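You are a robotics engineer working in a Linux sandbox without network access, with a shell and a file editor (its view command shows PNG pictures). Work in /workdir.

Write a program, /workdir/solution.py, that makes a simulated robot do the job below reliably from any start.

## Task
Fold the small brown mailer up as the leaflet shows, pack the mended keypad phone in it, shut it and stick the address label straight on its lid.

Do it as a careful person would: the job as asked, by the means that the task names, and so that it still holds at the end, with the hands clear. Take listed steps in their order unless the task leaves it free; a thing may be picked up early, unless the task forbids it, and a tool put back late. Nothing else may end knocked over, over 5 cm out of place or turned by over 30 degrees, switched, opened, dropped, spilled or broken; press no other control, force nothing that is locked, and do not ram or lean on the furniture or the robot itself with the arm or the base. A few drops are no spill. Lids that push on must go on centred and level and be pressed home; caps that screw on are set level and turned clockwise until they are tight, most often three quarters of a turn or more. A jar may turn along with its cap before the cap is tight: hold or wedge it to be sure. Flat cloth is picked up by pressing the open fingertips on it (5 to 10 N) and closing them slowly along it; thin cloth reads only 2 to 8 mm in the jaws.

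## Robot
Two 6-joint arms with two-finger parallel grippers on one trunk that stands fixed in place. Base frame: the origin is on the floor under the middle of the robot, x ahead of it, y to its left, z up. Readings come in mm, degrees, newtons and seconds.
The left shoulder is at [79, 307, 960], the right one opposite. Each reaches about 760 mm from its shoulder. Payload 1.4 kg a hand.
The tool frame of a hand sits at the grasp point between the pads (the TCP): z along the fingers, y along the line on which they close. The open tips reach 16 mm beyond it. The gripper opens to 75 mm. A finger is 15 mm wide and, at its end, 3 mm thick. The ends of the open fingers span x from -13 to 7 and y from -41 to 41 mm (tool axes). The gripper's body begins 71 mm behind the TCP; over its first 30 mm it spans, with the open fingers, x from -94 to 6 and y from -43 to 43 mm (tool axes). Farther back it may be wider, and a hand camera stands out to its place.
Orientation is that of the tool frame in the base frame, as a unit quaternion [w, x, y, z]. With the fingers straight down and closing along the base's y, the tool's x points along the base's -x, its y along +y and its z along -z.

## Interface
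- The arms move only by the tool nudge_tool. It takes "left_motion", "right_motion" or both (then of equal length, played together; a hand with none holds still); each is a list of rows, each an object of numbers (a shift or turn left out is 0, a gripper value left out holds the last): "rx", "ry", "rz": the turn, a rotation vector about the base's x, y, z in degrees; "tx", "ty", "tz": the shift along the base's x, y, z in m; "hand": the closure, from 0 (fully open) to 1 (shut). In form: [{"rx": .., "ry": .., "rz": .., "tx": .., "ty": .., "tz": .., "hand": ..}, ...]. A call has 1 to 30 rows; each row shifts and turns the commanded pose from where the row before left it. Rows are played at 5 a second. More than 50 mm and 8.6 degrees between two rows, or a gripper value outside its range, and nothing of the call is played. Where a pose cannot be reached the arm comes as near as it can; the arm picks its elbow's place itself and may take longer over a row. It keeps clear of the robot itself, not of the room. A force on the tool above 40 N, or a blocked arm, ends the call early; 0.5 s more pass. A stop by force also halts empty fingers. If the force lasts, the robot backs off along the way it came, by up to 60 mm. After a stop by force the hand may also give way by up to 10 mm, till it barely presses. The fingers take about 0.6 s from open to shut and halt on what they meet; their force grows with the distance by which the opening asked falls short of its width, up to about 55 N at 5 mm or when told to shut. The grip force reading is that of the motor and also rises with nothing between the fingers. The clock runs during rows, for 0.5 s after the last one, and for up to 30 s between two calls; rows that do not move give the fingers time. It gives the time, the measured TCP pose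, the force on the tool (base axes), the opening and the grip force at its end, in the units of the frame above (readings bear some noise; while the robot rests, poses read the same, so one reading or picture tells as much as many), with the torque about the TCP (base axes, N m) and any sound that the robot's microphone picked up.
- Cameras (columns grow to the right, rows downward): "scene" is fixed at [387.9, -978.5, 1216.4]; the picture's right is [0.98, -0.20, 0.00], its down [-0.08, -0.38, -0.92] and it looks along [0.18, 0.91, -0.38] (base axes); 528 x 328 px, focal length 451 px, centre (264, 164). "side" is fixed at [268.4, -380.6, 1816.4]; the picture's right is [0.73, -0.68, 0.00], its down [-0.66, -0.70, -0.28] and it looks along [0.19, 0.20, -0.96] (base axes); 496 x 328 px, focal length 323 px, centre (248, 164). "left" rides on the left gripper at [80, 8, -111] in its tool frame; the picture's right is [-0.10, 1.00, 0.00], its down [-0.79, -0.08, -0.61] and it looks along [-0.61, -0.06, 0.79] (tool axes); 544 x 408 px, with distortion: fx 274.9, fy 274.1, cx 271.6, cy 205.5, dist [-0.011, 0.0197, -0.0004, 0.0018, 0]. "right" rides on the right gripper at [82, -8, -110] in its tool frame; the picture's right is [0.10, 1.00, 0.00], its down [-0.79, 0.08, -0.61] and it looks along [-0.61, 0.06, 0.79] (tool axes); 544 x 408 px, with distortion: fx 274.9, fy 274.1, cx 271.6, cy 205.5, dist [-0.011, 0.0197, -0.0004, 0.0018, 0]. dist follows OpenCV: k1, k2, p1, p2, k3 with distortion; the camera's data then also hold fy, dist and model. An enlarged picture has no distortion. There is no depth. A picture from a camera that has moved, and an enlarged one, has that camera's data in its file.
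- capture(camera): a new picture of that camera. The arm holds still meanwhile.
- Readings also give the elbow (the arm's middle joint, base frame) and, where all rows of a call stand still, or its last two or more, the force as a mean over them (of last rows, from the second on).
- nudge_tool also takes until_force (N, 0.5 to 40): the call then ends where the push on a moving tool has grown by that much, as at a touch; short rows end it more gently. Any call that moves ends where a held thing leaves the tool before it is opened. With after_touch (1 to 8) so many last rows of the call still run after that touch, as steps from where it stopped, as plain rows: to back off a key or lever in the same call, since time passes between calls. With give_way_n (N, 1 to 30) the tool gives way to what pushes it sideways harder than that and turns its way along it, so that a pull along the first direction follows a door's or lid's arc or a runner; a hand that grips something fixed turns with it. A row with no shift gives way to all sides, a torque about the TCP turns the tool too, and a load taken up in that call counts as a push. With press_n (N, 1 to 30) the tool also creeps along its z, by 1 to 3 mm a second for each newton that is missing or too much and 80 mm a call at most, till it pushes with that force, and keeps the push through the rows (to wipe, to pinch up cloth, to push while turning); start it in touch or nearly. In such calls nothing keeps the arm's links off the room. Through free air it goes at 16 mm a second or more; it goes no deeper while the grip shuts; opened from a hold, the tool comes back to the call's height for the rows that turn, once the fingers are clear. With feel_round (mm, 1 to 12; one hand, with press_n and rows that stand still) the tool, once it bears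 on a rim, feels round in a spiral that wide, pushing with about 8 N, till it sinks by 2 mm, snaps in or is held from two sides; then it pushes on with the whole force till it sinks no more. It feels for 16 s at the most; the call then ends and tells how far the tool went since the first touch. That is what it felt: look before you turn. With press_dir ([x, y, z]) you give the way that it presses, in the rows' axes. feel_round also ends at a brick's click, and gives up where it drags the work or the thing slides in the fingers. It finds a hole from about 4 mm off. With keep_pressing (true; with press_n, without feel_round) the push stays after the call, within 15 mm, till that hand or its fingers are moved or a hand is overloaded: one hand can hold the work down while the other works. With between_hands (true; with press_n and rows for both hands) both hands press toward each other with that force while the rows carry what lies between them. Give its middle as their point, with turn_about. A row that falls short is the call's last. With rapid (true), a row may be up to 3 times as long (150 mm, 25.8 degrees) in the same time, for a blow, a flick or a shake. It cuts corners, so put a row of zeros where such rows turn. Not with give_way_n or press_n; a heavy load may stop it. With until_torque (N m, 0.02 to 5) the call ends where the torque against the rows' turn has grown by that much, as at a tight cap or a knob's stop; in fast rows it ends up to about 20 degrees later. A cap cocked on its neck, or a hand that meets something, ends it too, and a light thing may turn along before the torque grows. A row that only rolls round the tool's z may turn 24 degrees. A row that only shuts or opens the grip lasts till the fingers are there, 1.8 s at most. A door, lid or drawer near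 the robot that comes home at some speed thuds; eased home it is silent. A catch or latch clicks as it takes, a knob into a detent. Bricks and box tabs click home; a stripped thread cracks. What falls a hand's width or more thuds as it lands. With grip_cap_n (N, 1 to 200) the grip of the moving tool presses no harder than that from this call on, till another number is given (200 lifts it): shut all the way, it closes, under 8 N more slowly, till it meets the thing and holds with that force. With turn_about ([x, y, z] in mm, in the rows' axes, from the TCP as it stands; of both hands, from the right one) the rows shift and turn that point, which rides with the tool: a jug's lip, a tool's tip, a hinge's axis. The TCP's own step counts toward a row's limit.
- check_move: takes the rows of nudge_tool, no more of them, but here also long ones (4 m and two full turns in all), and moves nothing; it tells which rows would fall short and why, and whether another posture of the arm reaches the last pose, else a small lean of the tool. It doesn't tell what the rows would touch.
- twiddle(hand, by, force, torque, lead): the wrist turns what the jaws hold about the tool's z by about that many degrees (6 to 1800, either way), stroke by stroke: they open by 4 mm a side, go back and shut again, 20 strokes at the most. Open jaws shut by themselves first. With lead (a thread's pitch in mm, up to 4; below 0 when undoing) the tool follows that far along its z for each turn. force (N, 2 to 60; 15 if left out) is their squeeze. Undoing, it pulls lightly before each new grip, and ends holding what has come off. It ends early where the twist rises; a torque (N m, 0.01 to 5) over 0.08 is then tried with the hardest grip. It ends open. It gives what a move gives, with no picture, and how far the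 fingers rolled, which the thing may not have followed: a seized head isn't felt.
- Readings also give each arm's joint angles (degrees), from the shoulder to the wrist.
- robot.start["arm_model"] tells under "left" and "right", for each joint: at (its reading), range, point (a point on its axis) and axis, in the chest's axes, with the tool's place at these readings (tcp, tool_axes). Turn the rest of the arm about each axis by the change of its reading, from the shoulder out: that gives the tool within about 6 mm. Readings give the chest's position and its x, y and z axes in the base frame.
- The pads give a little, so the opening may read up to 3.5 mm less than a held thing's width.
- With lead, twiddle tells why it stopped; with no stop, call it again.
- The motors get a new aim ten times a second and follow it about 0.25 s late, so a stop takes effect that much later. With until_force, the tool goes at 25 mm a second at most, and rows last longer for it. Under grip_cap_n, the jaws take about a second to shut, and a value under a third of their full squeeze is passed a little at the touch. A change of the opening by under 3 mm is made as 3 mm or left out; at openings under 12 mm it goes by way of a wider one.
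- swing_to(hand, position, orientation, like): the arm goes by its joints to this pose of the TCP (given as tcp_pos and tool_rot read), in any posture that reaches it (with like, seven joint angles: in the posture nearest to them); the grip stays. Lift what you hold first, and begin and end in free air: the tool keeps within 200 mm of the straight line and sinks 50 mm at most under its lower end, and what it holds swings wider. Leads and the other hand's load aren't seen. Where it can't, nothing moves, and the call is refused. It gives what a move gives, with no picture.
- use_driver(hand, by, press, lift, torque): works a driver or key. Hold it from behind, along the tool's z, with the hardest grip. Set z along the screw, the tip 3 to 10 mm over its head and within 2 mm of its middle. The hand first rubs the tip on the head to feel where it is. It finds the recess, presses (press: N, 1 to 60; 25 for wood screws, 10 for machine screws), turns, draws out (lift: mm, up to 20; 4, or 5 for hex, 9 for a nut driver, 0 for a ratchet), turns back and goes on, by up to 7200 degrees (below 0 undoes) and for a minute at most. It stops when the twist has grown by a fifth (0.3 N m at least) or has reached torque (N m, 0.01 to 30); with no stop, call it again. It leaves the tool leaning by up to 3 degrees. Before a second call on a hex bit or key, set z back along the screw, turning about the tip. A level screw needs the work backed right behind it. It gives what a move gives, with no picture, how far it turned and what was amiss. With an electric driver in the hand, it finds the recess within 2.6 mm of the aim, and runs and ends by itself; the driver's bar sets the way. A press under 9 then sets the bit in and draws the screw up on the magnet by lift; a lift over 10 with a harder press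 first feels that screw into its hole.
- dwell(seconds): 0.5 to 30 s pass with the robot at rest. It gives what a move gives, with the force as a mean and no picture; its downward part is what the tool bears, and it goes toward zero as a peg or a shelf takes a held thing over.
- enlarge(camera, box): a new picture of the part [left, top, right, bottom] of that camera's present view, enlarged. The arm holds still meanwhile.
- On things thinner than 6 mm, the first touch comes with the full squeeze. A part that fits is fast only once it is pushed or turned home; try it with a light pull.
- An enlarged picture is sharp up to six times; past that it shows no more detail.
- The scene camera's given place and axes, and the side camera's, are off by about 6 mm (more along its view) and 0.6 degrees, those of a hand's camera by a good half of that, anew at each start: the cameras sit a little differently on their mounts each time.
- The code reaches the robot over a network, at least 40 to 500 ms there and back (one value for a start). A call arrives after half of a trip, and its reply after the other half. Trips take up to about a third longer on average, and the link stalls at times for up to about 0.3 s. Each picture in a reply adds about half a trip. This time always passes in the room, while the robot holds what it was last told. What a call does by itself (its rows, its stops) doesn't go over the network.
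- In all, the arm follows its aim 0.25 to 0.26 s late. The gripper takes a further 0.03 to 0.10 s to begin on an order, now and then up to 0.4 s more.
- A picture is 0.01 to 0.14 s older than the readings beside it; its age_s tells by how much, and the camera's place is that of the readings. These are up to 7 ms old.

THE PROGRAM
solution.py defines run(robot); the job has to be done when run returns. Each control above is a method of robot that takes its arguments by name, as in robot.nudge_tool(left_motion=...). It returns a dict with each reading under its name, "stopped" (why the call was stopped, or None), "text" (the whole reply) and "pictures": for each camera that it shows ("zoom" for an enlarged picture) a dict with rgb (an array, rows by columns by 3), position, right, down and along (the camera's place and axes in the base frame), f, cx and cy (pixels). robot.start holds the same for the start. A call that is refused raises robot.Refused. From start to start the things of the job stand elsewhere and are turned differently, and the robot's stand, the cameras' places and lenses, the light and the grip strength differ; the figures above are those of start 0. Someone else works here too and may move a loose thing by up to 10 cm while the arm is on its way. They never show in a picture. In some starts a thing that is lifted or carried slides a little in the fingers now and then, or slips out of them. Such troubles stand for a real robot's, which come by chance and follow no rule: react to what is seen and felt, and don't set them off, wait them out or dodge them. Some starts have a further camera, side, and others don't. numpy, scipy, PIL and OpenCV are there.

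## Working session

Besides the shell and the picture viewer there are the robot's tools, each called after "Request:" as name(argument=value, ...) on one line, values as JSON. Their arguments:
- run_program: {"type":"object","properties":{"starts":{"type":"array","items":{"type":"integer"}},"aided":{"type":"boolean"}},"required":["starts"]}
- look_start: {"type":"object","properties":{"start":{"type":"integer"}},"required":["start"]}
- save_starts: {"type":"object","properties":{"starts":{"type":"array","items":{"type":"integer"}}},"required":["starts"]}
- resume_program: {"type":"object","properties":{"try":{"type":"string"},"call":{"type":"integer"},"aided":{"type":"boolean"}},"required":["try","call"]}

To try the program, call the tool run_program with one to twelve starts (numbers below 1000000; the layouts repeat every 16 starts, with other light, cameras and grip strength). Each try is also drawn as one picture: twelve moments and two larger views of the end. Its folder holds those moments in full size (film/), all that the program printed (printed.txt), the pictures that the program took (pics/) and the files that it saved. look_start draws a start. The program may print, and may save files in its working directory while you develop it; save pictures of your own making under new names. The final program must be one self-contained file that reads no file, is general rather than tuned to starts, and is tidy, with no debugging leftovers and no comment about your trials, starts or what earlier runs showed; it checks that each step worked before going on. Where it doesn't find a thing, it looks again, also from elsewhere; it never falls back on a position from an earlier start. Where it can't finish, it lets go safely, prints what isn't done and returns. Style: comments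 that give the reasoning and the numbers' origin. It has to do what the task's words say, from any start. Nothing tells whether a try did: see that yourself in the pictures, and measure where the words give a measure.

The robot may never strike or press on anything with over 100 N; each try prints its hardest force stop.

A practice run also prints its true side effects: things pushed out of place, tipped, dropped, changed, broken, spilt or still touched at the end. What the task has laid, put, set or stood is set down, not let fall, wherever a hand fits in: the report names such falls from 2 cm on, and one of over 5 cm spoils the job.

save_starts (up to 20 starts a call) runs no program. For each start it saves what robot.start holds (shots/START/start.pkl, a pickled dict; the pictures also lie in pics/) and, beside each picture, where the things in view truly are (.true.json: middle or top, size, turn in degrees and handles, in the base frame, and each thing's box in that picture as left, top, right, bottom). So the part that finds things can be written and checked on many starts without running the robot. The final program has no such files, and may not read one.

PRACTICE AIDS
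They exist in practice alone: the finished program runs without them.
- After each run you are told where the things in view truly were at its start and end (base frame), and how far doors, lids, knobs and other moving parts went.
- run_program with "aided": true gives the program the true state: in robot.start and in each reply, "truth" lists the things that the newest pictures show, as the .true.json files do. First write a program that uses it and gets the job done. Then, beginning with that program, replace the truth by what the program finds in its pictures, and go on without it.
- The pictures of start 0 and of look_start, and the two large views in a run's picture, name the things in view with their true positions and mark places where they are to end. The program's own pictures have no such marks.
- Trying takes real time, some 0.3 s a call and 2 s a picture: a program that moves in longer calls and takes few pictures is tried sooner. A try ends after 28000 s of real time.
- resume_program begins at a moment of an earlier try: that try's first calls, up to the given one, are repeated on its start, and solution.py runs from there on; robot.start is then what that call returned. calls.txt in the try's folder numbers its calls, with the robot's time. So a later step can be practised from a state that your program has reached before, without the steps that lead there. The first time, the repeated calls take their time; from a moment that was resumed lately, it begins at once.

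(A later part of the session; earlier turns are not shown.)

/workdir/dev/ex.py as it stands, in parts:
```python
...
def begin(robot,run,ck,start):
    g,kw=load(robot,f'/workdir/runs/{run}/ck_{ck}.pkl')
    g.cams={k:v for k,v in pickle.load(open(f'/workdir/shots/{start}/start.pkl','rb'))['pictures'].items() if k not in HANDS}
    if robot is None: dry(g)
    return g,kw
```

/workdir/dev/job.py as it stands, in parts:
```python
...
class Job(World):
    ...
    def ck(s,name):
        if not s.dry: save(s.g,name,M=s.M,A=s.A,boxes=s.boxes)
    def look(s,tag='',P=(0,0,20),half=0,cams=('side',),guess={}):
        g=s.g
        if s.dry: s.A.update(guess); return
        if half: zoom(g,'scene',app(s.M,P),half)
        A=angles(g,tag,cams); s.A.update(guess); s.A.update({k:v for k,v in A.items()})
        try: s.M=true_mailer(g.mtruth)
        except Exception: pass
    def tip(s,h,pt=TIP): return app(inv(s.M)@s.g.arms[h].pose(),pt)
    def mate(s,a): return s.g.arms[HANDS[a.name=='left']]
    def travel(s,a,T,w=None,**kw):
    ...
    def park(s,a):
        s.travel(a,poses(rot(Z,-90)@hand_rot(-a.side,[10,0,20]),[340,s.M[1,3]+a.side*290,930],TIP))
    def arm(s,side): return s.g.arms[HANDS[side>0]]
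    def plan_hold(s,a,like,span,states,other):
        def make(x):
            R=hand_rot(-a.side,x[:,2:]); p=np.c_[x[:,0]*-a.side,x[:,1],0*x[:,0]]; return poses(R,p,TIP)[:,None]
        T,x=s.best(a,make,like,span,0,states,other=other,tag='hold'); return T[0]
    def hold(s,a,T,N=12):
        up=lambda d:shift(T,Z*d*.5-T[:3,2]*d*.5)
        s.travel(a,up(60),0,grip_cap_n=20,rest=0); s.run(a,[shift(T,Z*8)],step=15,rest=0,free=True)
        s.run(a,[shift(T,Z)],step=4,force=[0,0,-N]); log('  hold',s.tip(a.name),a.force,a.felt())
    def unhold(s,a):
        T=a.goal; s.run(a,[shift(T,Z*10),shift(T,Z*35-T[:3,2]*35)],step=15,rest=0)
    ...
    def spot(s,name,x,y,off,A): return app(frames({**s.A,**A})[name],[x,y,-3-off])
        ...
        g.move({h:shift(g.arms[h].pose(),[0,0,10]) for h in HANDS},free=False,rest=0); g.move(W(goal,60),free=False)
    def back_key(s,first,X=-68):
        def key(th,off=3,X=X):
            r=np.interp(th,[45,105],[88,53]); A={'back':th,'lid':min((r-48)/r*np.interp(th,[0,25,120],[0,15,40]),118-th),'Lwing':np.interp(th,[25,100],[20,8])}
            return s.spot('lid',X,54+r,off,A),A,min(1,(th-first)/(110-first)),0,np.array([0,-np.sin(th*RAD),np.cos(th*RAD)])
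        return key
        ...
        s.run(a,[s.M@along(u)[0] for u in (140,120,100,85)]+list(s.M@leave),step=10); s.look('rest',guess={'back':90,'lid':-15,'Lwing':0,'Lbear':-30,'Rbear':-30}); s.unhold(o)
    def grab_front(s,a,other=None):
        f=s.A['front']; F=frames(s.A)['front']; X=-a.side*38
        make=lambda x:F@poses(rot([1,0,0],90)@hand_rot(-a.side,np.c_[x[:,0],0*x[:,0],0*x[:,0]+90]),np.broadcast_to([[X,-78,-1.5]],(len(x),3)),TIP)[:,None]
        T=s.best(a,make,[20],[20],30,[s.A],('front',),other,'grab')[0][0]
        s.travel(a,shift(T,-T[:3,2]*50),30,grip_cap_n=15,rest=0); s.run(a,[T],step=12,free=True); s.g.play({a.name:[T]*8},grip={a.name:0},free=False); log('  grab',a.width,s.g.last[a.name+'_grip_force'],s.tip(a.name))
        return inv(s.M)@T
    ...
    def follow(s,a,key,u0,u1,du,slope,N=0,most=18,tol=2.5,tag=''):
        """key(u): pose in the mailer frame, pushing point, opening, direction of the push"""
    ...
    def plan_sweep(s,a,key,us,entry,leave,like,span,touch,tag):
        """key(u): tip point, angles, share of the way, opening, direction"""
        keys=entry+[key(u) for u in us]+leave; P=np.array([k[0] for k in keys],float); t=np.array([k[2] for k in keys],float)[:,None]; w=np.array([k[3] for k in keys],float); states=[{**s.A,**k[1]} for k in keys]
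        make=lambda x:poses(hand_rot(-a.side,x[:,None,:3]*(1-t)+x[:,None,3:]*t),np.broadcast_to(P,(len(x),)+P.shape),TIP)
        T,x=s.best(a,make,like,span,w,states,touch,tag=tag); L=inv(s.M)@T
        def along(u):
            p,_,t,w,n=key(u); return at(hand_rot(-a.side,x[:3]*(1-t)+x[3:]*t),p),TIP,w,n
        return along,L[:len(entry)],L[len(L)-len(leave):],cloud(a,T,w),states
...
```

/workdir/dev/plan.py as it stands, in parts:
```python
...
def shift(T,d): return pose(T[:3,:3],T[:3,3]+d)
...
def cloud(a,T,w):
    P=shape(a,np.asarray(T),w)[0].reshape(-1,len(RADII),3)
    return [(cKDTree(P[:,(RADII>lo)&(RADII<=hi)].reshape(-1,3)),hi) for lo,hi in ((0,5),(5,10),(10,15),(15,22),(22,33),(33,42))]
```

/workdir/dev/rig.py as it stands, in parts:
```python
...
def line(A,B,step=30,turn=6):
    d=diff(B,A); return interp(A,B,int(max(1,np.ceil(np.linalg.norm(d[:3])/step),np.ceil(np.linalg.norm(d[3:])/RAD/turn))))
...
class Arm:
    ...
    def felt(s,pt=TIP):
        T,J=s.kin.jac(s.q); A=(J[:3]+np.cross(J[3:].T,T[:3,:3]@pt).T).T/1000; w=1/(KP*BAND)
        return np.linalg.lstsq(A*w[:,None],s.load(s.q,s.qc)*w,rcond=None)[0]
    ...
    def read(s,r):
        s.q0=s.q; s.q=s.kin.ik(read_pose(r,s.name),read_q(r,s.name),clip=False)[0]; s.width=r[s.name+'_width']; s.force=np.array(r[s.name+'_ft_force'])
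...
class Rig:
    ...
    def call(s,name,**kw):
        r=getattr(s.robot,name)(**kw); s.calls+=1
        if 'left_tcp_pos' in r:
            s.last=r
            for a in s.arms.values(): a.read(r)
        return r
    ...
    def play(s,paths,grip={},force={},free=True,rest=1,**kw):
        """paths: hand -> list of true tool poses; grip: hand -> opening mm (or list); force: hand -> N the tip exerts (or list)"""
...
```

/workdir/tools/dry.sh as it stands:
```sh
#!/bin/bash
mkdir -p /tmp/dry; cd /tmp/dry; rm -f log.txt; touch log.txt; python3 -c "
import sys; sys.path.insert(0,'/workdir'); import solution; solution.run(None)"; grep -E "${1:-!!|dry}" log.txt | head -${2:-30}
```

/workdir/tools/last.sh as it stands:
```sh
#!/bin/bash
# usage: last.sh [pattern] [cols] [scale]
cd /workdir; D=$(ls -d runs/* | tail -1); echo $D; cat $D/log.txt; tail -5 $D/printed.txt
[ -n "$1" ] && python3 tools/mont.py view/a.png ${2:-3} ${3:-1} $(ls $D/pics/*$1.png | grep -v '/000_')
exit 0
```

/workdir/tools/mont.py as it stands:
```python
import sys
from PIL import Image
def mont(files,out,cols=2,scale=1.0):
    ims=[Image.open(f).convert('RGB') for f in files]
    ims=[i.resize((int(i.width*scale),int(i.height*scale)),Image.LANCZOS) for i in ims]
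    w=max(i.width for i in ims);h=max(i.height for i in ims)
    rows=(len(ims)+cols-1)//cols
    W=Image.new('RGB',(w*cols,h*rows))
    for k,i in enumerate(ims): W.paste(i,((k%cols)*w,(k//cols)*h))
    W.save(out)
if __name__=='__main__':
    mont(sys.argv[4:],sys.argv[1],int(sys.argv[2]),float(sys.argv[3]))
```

```bash
cd /workdir; tools/last.sh zoom 3 0.8 | grep -v plan
```

```text
runs/036_start10
   [seesaw #175] ([409.0, 28.0, 767.0], -73.0, 27) Lin=20 Rin=23 front=26 | seen 12
   [propped #178] ([411.0, 29.0, 767.0], -73.0, 27) front=32 | seen 12
  note#181 stops so far: 1, the hardest at 40 N | stopped in row 4 (right hand): the force on the tool passed its limit at 40 N (the readings are from after the stop); the commanded pose is now the measured one
  hold [-20.1  22.4   3.5] [-0.6 -1.1  3.4] [ 0.1 -0.3  0.4]
   [held #183] ([416.0, 33.0, 742.0], -75.0, 0) Lwing=38 Rout=1 back=27 front=32 lid=8 | seen 12
  follow  38>29(1.8N e13 p16 f1.2) 54>55(4.3N e3 p15 f1.0) 70>86(5.4N e-14 p19 f0.9)
   [broken #187] ([396.0, 16.0, 743.0], -66.0, 1) Lin=20 Lwing=17 back=58 front=32 lid=5 | seen 12
  hold [-42.  -36.5  -1.6] [-7.4 -8.4 29.2] [  4.5   3.6 -26.6]
   [held #194] ([384.0, -6.0, 741.0], -60.0, 0) Lin=20 Lwing=21 back=35 front=32 lid=2 | seen 12
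  follow  53>55(1.1N e9 p29 f0.1) 68>74(3.8N e2 p22 f2.7) 83>103(4.9N e-14 p16 f2.8) 98>113(3.6N e-13 p9 f2.9) 113>119(2.4N e-5 p8 f3.3) 128>127(2.0N e1 p7 f4.8) 135>130(2.5N e3 p7 f6.1) 135>130(3.1N e3 p8 f7.4) 135>130(3.9N e3 p8 f8.0) 135>130(4.6N e3 p7 f8.4) 135>132(5.2N e2 p7 f9.0)
   [top 135 #206] ([384.0, -6.0, 741.0], -60.0, 0) Lin=20 Lwing=11 back=131 front=32 lid=-8 | seen 12
  note#214 left hand out of reach, approached as far as the arm can: row 1 (row 1: the arm would meet the robot's body; short by 7.0 mm and 2.0 degrees) | stops so far: 1, the hardest at 40 N
  follow  150>139(5.8N e8 p8 f13.0) 150>139(7.7N e7 p9 f14.8) 152>142(9.5N e7 p12 f15.9) 152>146(11.1N e4 p12 f16.2) 152>146(12.0N e4 p12 f15.8) 152>146(12.9N e4 p12 f16.3) 152>147(13.9N e3 p12 f15.9) 152>147(14.6N e3 p12 f16.1)
   [top 152 #216] ([384.0, -6.0, 741.0], -60.0, 0) Lbear=-16 Lin=20 Lwing=12 back=142 front=32 lid=-25 | seen 12
   [dwelt #218] ([384.0, -6.0, 741.0], -60.0, 0) Lbear=-21 Lin=20 Lwing=12 back=143 front=32 lid=-28 | seen 12
   [rest #220] ([384.0, -6.0, 741.0], -60.0, 0) Lbear=-9 Lin=20 Lwing=13 back=83 front=32 lid=-12 | seen 12
== checkpoint back call 221 t 324.1
  note#225 stops so far: 2, the hardest at 40 N | stopped in row 4 (left hand): the force on the tool passed its limit at 40 N (the readings are from after the stop); the commanded pose is now the measured one
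  note#226 stops so far: 3, the hardest at 48 N | stopped in row 11 (left hand): the force on the tool passed its limit at 48 N (the readings are from after the stop); the commanded pose is now the measured one
  hold [-61.   41.8  -2.1] [-3.3  2.8  9.7] [ 1.2 -0.4 -1.6]
  at [ 17.3 -96.5  19.1] want [  14.  -105.1   12.1] [-0.1  0.4  2.9]
  drive short [-8.7] err [2.3 8.7 7.7] [-4.5 -1.2  1.3] holder [390.7  67.2 742.2] [0.2 0.  4.7]
  follow  46>77(1.2N e-23 p5 f0.1) 60>90(0.7N e-24 p3 f-0.6) 74>102(0.7N e-23 p7 f-0.8) 88>110(0.7N e-19 p11 f-0.8) 102>119(0.7N e-15 p12 f-1.0) 116>124(0.7N e-7 p11 f0.2) 130>132(0.7N e-1 p11 f0.3) 135>137(0.6N e-1 p10 f0.5)
   [top 135 #237] ([366.0, -68.0, 762.0], -54.0, 22) Lin=20 Lout=1 Lwing=23 back=25 front=32 lid=-4 | seen 12
  follow  149>153(1.3N e-4 p16 f0.5) 150>148(0.1N e1 p8 f-0.0)
   [top 150 #240] ([362.0, -75.0, 755.0], -54.0, 14) Lbear=-1 Lin=20 Lout=1 Lwing=23 Rbear=-1 Rfear=1 Rtop=1 back=26 front=32 lid=-10 | seen 12
   [dwelt #242] ([361.0, -75.0, 755.0], -54.0, 14) Lbear=-1 Lin=20 Lout=1 Lwing=23 Rbear=-1 Rfear=1 Rtop=1 back=26 front=32 lid=-10 | seen 12
   [rest #244] ([358.0, -77.0, 749.0], -55.0, 8) Lbear=-1 Lin=20 Lout=1 Lwing=23 Rfear=1 Rtop=1 back=26 front=32 lid=-11 | seen 12
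   [end #252] ([358.0, -77.0, 742.0], -55.0, 0) Lbear=-4 Lin=20 Lwing=23 Rfear=1 Rin=24 Rtop=1 lid=-11 | seen 11
== checkpoint walls call 252 t 386.7
```

View /workdir/view/a.png

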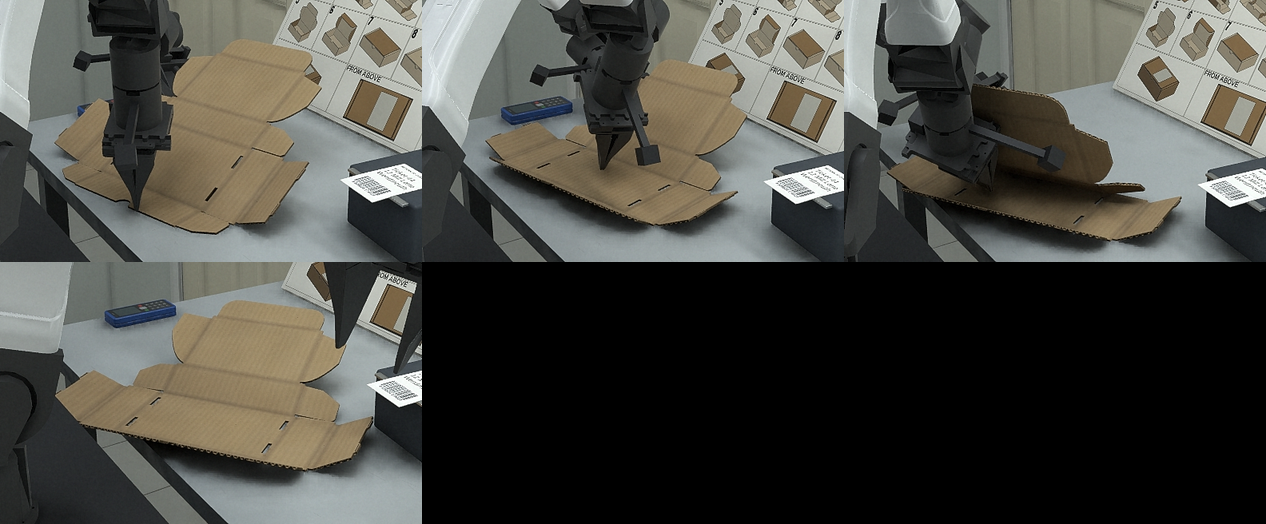

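```bash
cd /workdir; python3 - <<'E'
s=open('dev/job.py').read()
i=s.index('    def hold(s,a,T'); j=s.index('    def unhold')
s=s[:i]+'''    def hold(s,a,T,N=12,high=0):
        up=lambda d:shift(T,Z*d*.5-T[:3,2]*d*.5)
        s.travel(a,shift(up(40),Z*(20+high)),0,grip_cap_n=20,rest=0); s.run(a,[shift(T,Z*(10+high))],step=15,rest=0,free=True)
        for n in range(3):
            path=line(a.goal,shift(T,Z),5); k=len(path); path+=path[-1:]*3
            r=s.g.play({a.name:path},force={a.name:[-Z*N*max(0,i+2-k)/4 for i in range(k+3)]},free=False,rest=0)
            if not r['stopped']: break
            N*=.8
        log('  hold',s.tip(a.name),a.force,a.felt())
'''+s[j:]
i=s.index('    def back_key'); j=s.index('    def grab_front')
s=s[:i]+'''    def wall_key(s,name,first,X,r):
        sy=1 if name=='back' else -1
        def key(th,off=3,X=X):
            A={name:th}
            if th>135: A.update({S+name[0]+'ear':-3*(th-135) for S in 'LR'})
            return s.spot(name,X,sy*(54+r),off,A),A,min(1,(th-first)/(110-first)),0,np.array([0,-sy*np.sin(th*RAD),np.cos(th*RAD)])
        return key
    def raise_back(s,top):
        a=s.g.left; o=s.g.right; first=36; key=s.wall_key('back',first,-68,55); f=s.A['front']; M0=s.M
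        p=key(first)[0]; tipped={'tilt':f-13,'front':f-13,'back':-3}; last=key(80,16)
        along,entry,leave,other,st=s.plan_sweep(a,key,np.r_[np.linspace(first,120,6),135,top],[(p+[-85,0,0],tipped,0,0),(p,tipped,0,0)],[last,(key(80,40,-150)[0]+[0,0,45],*last[1:])],[62,-15,0,50,0,0],[14,20,25,20,25,30],('back','lid','Lbear','Lwing'),'back')
        other=cloud(a,[s.M@along(u)[0] for u in (first,70,100,130,140)],0)
        S=s.plan_hold(o,[25,-84,10,10,40],[0,0,20,20,60],[{}],other); high=shift(S,Z*(30*np.tan(f*RAD)+22))
        H1=s.plan_hold(o,[-30,16,30,10,60],[20,6,15,15,60],st[2:5],other); H2=s.plan_hold(o,[-40,-28,30,25,80],[15,4,15,12,60],st[2:8],other)
        s.travel(a,s.M@entry[0],0,grip_cap_n=20)
        s.travel(o,high,0,grip_cap_n=20,rest=0); s.run(o,[shift(S,Z*2)],step=6,force=[0,0,-3],rest=0); s.run(o,[shift(S,Z)],force=[0,0,-12]); s.look('seesaw'); s.M=M0
        s.run(a,s.M@entry[1:],step=14,force=[0,0,1.5]); s.run(o,[high],step=5); s.look('propped',(0,60,50),80); s.A['back']=first
        s.hold(o,s.M@inv(M0)@H1,20,15); s.look('held')
        N=s.follow(a,along,first,70,17,.0,3,tol=6); s.look('broken')
        s.run(a,[s.M@along(u)[0] for u in (55,38)],step=10,rest=0); s.A['back']=38; s.unhold(o); s.hold(o,s.M@inv(M0)@H2,18); s.look('held')
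        N=s.follow(a,along,38,130,16,.035,.5); s.look('130'); s.ck('back130'); n=along(130)[3]
        steep=lambda u:(*along(u)[:3],np.array([0,-.26,-.966]))
        N/=n@steep(130)[3]; s.g.play({a.name:[a.goal]*3},force={a.name:s.M[:3,:3]@steep(130)[3]*N},free=False,rest=0); s.look('steep')
        T=o.goal; s.run(o,[shift(T,Z*6),shift(T,Z*10-T[:3,2]*50),shift(T,Z*10-T[:3,2]*130)],step=15,rest=0); M1=s.M; s.look('unheld',(0,60,50),80); s.M=M1
        s.follow(a,steep,130,top,11,.12,N); s.look('top',(0,60,50),80); s.M=M1
        s.g.call('dwell',seconds=8); s.look('dwelt'); s.M=M1
        s.run(a,[s.M@along(u)[0] for u in (140,120,100,85)]+list(s.M@leave),step=10); s.look('rest',guess={'back':90,'lid':0,'Lwing':0,'Lbear':-30,'Rbear':-30})
    def deep_front(s,top,side=1):
        a=s.arm(side); o=s.mate(a); b=s.A['front']; key=s.wall_key('front',b,side*58,38); k=key(b,5); last=key(80,14); ears=('front','Rfear','Lfear')
        along,entry,leave,other,st=s.plan_sweep(a,key,np.linspace(b,top,8),[(k[0]+[side*10,-32,35],*k[1:]),(k[0]+[0,-24,-2],*k[1:]),k],[last,(last[0]+[side*20,-10,45],*last[1:])],[40,35,0,40,0,0],[20,20,40,20,20,40],ears,'front')
        H=s.plan_hold(o,[-25,18,30,15,60],[25,8,20,20,70],st,other)
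        s.travel(a,s.M@entry[0],0,grip_cap_n=20,rest=0); s.hold(o,H,20); s.run(a,s.M@entry[1:],step=8)
        N=s.follow(a,along,b,135,15,.045,.5,tol=6); s.look('135'); s.follow(a,along,135,top,10,.35,N); s.g.call('dwell',seconds=8); s.look('top',(0,-40,30),60)
        s.run(a,[s.M@along(u)[0] for u in (140,120,100,85)]+list(s.M@leave),step=10); s.look('rest',guess={'front':90,'Lfear':-30,'Rfear':-30}); s.unhold(o)
'''+s[j:]
open('dev/job.py','w').write(s)
E
cat > solution.py <<'E'
import sys; sys.path.insert(0,'/workdir/dev')
from job import *
def run(robot):
    g,kw=begin(robot,'032_start10','front',10); j=Job(g,**kw); j.park(g.right)
    j.raise_back(154); j.park(g.right); j.park(g.left); j.look(); j.ck('back')
    j.deep_front(154)
    j.park(g.left); j.park(g.right); j.look('end',(0,0,40),80,cams=('side','left','right')); j.ck('walls')
E
tools/dry.sh 'plan|!!|room|aim|key'
```

```text
  plan back left [62  3 -8 60 -4 -7] {'Lwing': 1, 'Lbear': 2, 'phone': 5}
  plan hold right [ 25 -84  10  10  40] {'table': 25, 'trunk': 67, 'other': 68}
  plan hold right [-24  15  31  10  64] {'other': 11, 'tuck': 16, 'lid': 19}
  plan hold right [-36 -29  24  33  93] {'tuck': 10, 'front': 11, 'table': 16}
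  plan front right [45 26  7 22 20 -5] {'Rwing': 9, 'lid': 11, 'front': 11}
  plan hold left [-3 21 32 18 94] {'other': 9, 'front': 9, 'lid': 10}
```

```bash
cd /workdir; ls; wc -l dev/*.py tools/*; cat solution.py; cat dev/rig.py
```

```text
dev
pics
runs
shots
solution.py
start0
tools
view
   58 dev/base.py
   43 dev/blank.py
   37 dev/card.py
    7 dev/ex.py
   69 dev/geo.py
  269 dev/job.py
   82 dev/plan.py
  191 dev/rig.py
   94 dev/steps.py
    3 tools/dry.sh
   40 tools/fitarm.py
   32 tools/fitarm2.py
   33 tools/fitarm3.py
   32 tools/fric.py
    5 tools/last.sh
   13 tools/layouts.py
   12 tools/mont.py
   19 tools/outl.py
   14 tools/pnp.py
   11 tools/rect.py
   22 tools/scan.py
 1086 total
import sys; sys.path.insert(0,'/workdir/dev')
from job import *
def run(robot):
    g,kw=begin(robot,'032_start10','front',10); j=Job(g,**kw); j.park(g.right)
    j.raise_back(154); j.park(g.right); j.park(g.left); j.look(); j.ck('back')
    j.deep_front(154)
    j.park(g.left); j.park(g.right); j.look('end',(0,0,40),80,cams=('side','left','right')); j.ck('walls')
from blank import *
TABLE=740.; CARD=3.
RAD=np.pi/180
SAG=np.array([0,.045,-.07,.72,.85,0])*RAD
SLACK=np.array([-.165,-.07,-.04,-.02,-.06,-.03])*RAD
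BAND=np.array([.2,1.0,.95,.75,.7,.6])*RAD
KP=np.array([80,80,80,10,10,10.])
TIP=np.array([0,0,16.])
def interp(A,B,n):
    d=diff(B,A); return [pose(rv2R(d[3:]*k/n)@A[:3,:3],A[:3,3]+d[:3]*k/n) for k in range(1,n+1)]
def line(A,B,step=30,turn=6):
    d=diff(B,A); return interp(A,B,int(max(1,np.ceil(np.linalg.norm(d[:3])/step),np.ceil(np.linalg.norm(d[3:])/RAD/turn))))
def at(R,p,pt=TIP): return pose(R,np.asarray(p,float)-R@np.asarray(pt,float))
class Arm:
    def __init__(s,name,st):
        s.name=name; s.kin=Kin(st['arm_model'][name]); s.side=1 if name=='left' else -1
        s.q=s.kin.ik(read_pose(st,name),read_q(st,name),clip=False)[0]
        s.qc=s.q.copy(); s.Tc=read_pose(st,name)
        s.X=inv(s.Tc)@campose(st['pictures'][name])
        s.x=np.zeros(18); s.x[16]=-0.9; s.setcal(s.x)
        s.bias=np.zeros(6); s.band=BAND.copy(); s.P=np.tile(np.diag([.4,.2])**2*RAD**2,(6,1,1)); s.extra=np.zeros(6)
        s.dir=np.zeros(6); s.goal=s.pose(); s.qg=s.q.copy(); s.width=st[name+'_width']; s.grip=0.
    def setcal(s,x):
        s.x=x; O=pose(None,s.kin.pt[0]); s.base=O@pose(rv2R(x[15:18]*RAD),x[12:15])@inv(O); s.zero=x[:6]*RAD; s.mount=s.X@pose(rv2R(x[9:12]*RAD),x[6:9])
    def gravity(s,q):
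        T,pts,axs,_=s.kin.chain(q)
        c=np.array([(pts[1]+pts[2])/2,(pts[2]+pts[3])/2,pts[4],pts[5],app(T,[-45,0,-110])]); m=np.array([1.47,.98,.47,.40,.55])
        d=((c[None]-pts[:,None])*(m*(np.arange(1,6)>=np.arange(6)[:,None]))[...,None]).sum(1)/1000
        return -9.81*(axs[:,0]*d[:,1]-axs[:,1]*d[:,0])
    def load(s,q,qc):
        d=qc-q-s.bias; b=s.bandat(q); return KP*(d-np.clip(d,-b,b))
    def bend(s,q,qc): return SAG*(s.gravity(q)-s.load(q,qc))+SLACK*np.clip((qc-q)/BAND,-1,1)
    def stiffness(s,pt,n):
        T,J=s.kin.jac(s.q); t=J.T@np.r_[n,np.cross(T[:3,:3]@pt,n)]; return 1000/(t*t*(1/KP+SAG)).sum()
    def felt(s,pt=TIP):
        T,J=s.kin.jac(s.q); A=(J[:3]+np.cross(J[3:].T,T[:3,:3]@pt).T).T/1000; w=1/(KP*BAND)
        return np.linalg.lstsq(A*w[:,None],s.load(s.q,s.qc)*w,rcond=None)[0]
    def pose(s): return s.base@s.kin.fk(s.q+s.zero+s.bend(s.q,s.qc))
    def tip(s): return app(s.pose(),TIP)
    def solve(s,T,seed):
        o=s.zero+SAG*s.gravity(seed); q,e=s.kin.ik(inv(s.base)@T,seed+o); return q-s.zero-SAG*s.gravity(q),e
    def bandat(s,q):
        d=s.band.copy(); d[1]+=0.13*RAD*(abs(s.gravity(q)[1])-7); return d
    def plan(s,path,forces):
        qs=s.q.copy(); sg=s.dir.copy(); q=s.qg; out=[]; s.moved=np.zeros(6); s.worst=0
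        for T,F in zip(path,forces):
            q,e=s.solve(T,q); s.worst=max(s.worst,e); dq=q-SLACK*np.sign(q-qs)*0-qs; mv=np.abs(dq)>0.12*RAD
            s.moved=np.where(mv&(np.sign(dq)!=sg),0,s.moved)+np.abs(dq)*mv
            sg=np.where(mv,np.sign(dq),sg); qs=np.where(mv,q,qs)
            J=s.kin.jac(q)[1]; r=T[:3,:3]@(F[3:] if len(F)>3 else TIP); F=F[:3]
            out.append(q+s.bias+s.extra+sg*(s.bandat(q)*0.9-SLACK)+(J.T@np.r_[F,np.cross(r,F)])/1000*(1/KP+SAG))
        s.dir=sg; s.qg=q; s.goal=path[-1]
        return out
    def read(s,r):
        s.q0=s.q; s.q=s.kin.ik(read_pose(r,s.name),read_q(r,s.name),clip=False)[0]; s.width=r[s.name+'_width']; s.force=np.array(r[s.name+'_ft_force'])
    def resync(s,r):
        s.Tc=read_pose(r,s.name); s.qc=s.q.copy(); s.qg=s.q.copy(); s.goal=s.pose(); s.dir=np.zeros(6)
    def learn(s):
        d=s.bandat(s.q)
        for i in range(6):
            s.P[i]+=np.diag([.12,.03])**2*RAD**2
            if s.moved[i]>0.8*RAD:
                H=np.array([1,s.dir[i]]); k=s.P[i]@H/(H@s.P[i]@H+(.2*RAD)**2); e=s.qc[i]-s.q[i]-s.bias[i]-s.dir[i]*d[i]
                e=np.clip(e,-RAD,RAD); s.bias[i]+=k[0]*e; s.band[i]+=k[1]*e; s.P[i]-=np.outer(k,H@s.P[i])
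class Rig:
    def __init__(s,robot):
        s.robot=robot; st=robot.start; s.arms={h:Arm(h,st) for h in HANDS}; s.calls=0; s.last=st; s.cams={k:v for k,v in st["pictures"].items() if k not in HANDS}; s.left=s.arms['left']; s.right=s.arms['right']
    def __getstate__(s): return {k:v for k,v in s.__dict__.items() if k not in('robot',)}
    def call(s,name,**kw):
        r=getattr(s.robot,name)(**kw); s.calls+=1
        if 'left_tcp_pos' in r:
            s.last=r
            for a in s.arms.values(): a.read(r)
        return r
    def capture(s,cam):
        r=s.call('capture',camera=cam); s.truth=r.get('truth'); return r['pictures'][cam]
    def play(s,paths,grip={},force={},free=True,rest=1,**kw):
        """paths: hand -> list of true tool poses; grip: hand -> opening mm (or list); force: hand -> N the tip exerts (or list)"""
        n=max(len(p) for p in paths.values()); cmd={}; gr={}
        for h,p in paths.items():
            a=s.arms[h]; p=list(p)+[p[-1]]*(n-len(p)); F=np.array(force.get(h,[0,0,0]),float); F=np.tile(F,(n,1)) if F.ndim==1 else np.vstack([F]+[F[-1:]]*(n-len(F)))
            qs=a.plan(p,F); cmd[h]=[a.Tc]+[a.kin.fk(q) for q in qs]; a.qc=qs[-1]
            if a.worst>2: log('  !! %s short by %.0f'%(h,a.worst))
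            g=grip.get(h); g=[a.grip]*n if g is None else [1-g/75]*n if np.isscalar(g) else [1-v/75 for v in list(g)+[g[-1]]*(n-len(g))]
            gr[h]=np.clip(g,0,1); a.grip=gr[h][-1]; a.Tc=cmd[h][-1]
        rows={h:[] for h in paths}
        for k in range(n):
            ds={h:diff(cmd[h][k+1],cmd[h][k]) for h in paths}
            m=int(max(max(np.ceil(np.linalg.norm(d[:3])/49),np.ceil(np.linalg.norm(d[3:])/RAD/8.5),1) for d in ds.values()))
            for h,d in ds.items():
                rows[h]+=[dict(zip(('tx','ty','tz','rx','ry','rz','hand'),map(float,np.r_[d[:3]/m/1000,d[3:]/RAD/m,gr[h][k]])))]*m
        for h in paths: rows[h]+=[{'hand':float(gr[h][-1])}]*rest
        N=len(rows[h])
        for k in range(0,N,30):
            r=s.call('nudge_tool',**{h+'_motion':rows[h][k:k+30] for h in paths},**kw)
            note=[l for l in r.get('text','').split('\n') if l and not l.startswith(('t:','left_','right_','chest')) and 'joints allow' not in l]
            if note and not (len(note)==1 and len(note[0])<40): log('  note#%d'%s.calls,' | '.join(note)[:600])
            if r['stopped']:
                for h in HANDS:
                    if h in paths or h+' hand' in r['stopped']: s.arms[h].resync(r)
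                break
        if free and not r['stopped']:
            for h in paths: s.arms[h].learn()
        return r
    def move(s,goals,step=30,turn=6,**kw):
        return s.play({h:line(s.arms[h].goal,T,step,turn) for h,T in goals.items()},**kw)
    def err(s,h,pt=TIP):
        a=s.arms[h]; return app(a.pose(),pt)-app(a.goal,pt)
    def settle(s,hands,tol=1.2,n=4,mask=(1,1,1),force={},**kw):
        for _ in range(n):
            todo=[h for h in hands if np.linalg.norm(s.err(h)*mask)>tol]
            if not todo: return True
            for h in todo:
                a=s.arms[h]; e=a.qg-SLACK*a.dir-a.q
                a.extra+=np.where(e*a.dir>0,e,0)
            s.play({h:[s.arms[h].goal] for h in todo},free=False,force=force,**kw)
        return False
    def views(s,h,M,n=7,seed=0):
        a=s.arms[h]; rng=np.random.default_rng(seed); c=app(M,[0,30,0]); out=[]; cand=[]
        while len(cand)<60:
            az=rng.uniform(-30,110)*-a.side; R=rot([0,0,1],az)@rot([0,1,0],-rng.uniform(-15,45))@rot([1,0,0],rng.uniform(-30,30))@DOWN
            al=R@np.array([-0.45,0,0.89]); p=c+[*rng.uniform(-40,40,2),0]-al*rng.uniform(200,290)/-al[2]-R@np.array([80,0,-111.])
            if p[2]<860 or p[0]<200 or p[0]>520 or p[1]*a.side>330: continue
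            T=pose(R,p); q,e=a.solve(T,a.q)
            if e>1 or np.min(np.minimum(q-a.kin.lim[:,0],a.kin.lim[:,1]-q))<0.15: continue
            cand.append((T,q))
        Q=np.array([q for _,q in cand]); Q=(Q-Q.mean(0))/Q.std(0); pick=[int(np.argmax((Q**2).sum(1)))]
        while len(pick)<n: pick.append(int(np.argmax(np.min([((Q-Q[k])**2).sum(1) for k in pick],0))))
        pick.sort(key=lambda k:cand[k][1][5])
        return [cand[k][0] for k in pick]
    def calibrate(s,M):
        obs=[]
        for h,a in s.arms.items():
            for T in s.views(h,M):
                s.move({h:T},step=40,turn=7,grip={h:0},rest=2); c=s.capture(h)
                Tc,med,n=fit_cam(c,inv(M)@a.pose()@a.mount)
                if med<0.3 and n>100: obs.append((a,a.q+a.bend(a.q,a.qc),Tc,fit_cam.info))
                else: log('  bad view',h,med,n)
            s.home([h])
        M=s.solve_cal(M,obs); return M
    def solve_cal(s,M0,obs):
        sig=np.r_[2,2,1,np.tile(np.r_[[2]*6,3,3,3,.3,.3,.3,10,10,5,1,1,1],2)]; x0=np.zeros(39); x0[3+16]=x0[21+16]=-0.9; x=x0.copy()
        for it in range(4):
            M=M0@pose(rot([0,0,1],x[2]),[x[0],x[1],0]); A=[];b=[];R=[]
            for k,a in enumerate(s.arms.values()): a.setcal(x[3+18*k:21+18*k].copy())
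            for a,q,Tc,info in obs:
                T,J=a.kin.jac(q+a.zero); T=a.base@T; C=T@a.mount
                def local(J,p0): return np.vstack([C[:3,:3].T@(J[:3]+np.cross(J[3:].T,C[:3,3]-p0).T),C[:3,:3].T@J[3:]*200])
                Jq=local(J,T[:3,3])*RAD; B=np.zeros((6,39)); k=3+18*HANDS.index(a.name); unit=np.diag([1,1,1,RAD,RAD,RAD])
                B[:,k:k+18]=np.hstack([Jq,np.diag([1,1,1]+[200*RAD]*3),local(unit,a.kin.pt[0])])
                JM=np.zeros((6,3));JM[:3,:2]=M[:3,:2];JM[5,2]=RAD; B[:,:3]=-local(JM,M[:3,3])
                D=inv(C)@M@Tc; e=np.r_[D[:3,3],R2rv(D[:3,:3])*200]
                Lw=np.linalg.inv(np.linalg.cholesky(np.linalg.inv(info)*.36+Jq@Jq.T*.05**2+np.eye(6)*.01))
                A.append(Lw@B);b.append(Lw@e);R.append(pd(diff(M@Tc@inv(a.mount),T)))
            x=x+np.linalg.lstsq(np.vstack(A+[np.diag(1/sig)]),np.concatenate(b+[(x0-x)/sig]),rcond=None)[0]
        for a in s.arms.values(): a.goal=a.pose(); a.qg=a.q.copy(); log('cal',a.name,a.x)
        log('cal rms',np.round(np.sqrt((np.array(R)**2).mean(0)),2).tolist(),len(obs))
        return M
    def home(s,hands=HANDS):
        s.move({h:pose(s.arms[h].goal[:3,:3],np.r_[s.arms[h].goal[:2,3],max(s.arms[h].goal[2,3],920)]) for h in hands},step=40,rest=0)
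        s.move({h:pose(DOWN,[280,s.arms[h].side*400,980]) for h in hands},step=45,turn=7)
LOG=[]
def log(*a):
    with open('log.txt','a') as f: print(*a,file=f)
def save(rig,name,**kw):
    pickle.dump((rig,kw),open(f'ck_{name}.pkl','wb')); log('== checkpoint',name,'call',rig.calls,'t',rig.last['t'])
def load(robot,path):
    rig,kw=pickle.load(open(path,'rb')); rig.robot=robot; return rig,kw
def true_mailer(truth):
    m=[t for t in truth if t['name']=='small brown mailer'][0]
    return pose(rot([0,0,1],m['yaw']),m['centre'][:2]+[TABLE+CARD])
def fit_fixed(c,M):
    """fixed camera's pose in the world from the flat blank"""
    return M@fit_cam(c,inv(M)@campose(c))[0]
SHORT={'right ':'R','left ':'L','front ':'f','back ':'b','inner wall':'in','outer wall':'out','wall top':'top','lid wing':'wing','tuck flap':'tuck','fwall':'front','bwall':'back'}
def angles(g,tag='',cams=('side',)):
    A={};m=None
    for c in cams:
        g.capture(c)
        for t in g.truth or []:
            if 'now' in t:
                n=t['name'][19:]
                for k,v in SHORT.items(): n=n.replace(k,v)
                A[n]=int(t['now'])
            if t['name']=='small brown mailer': m=t; g.mtruth=[t]
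    log('   [%s #%d]'%(tag,g.calls),m and (m['centre'],m['yaw'],m['tilt']),' '.join('%s=%d'%kv for kv in sorted(A.items()) if abs(kv[1])>0),'| seen',len(A))
    return A
def zoom(g,cam,P,half):
    c=g.cams[cam]; uv=project(c,campose(c),np.array(P,float))[0]; H,W=c['rgb'].shape[:2]; w=half*W/H
    u=np.clip(uv[0],w,W-w); v=np.clip(uv[1],half,H-half)
    r=g.call('enlarge',camera=cam,box=[int(u-w),int(v-half),int(u+w),int(v+half)]); g.truth=r.get('truth'); return r['pictures']['zoom']
```

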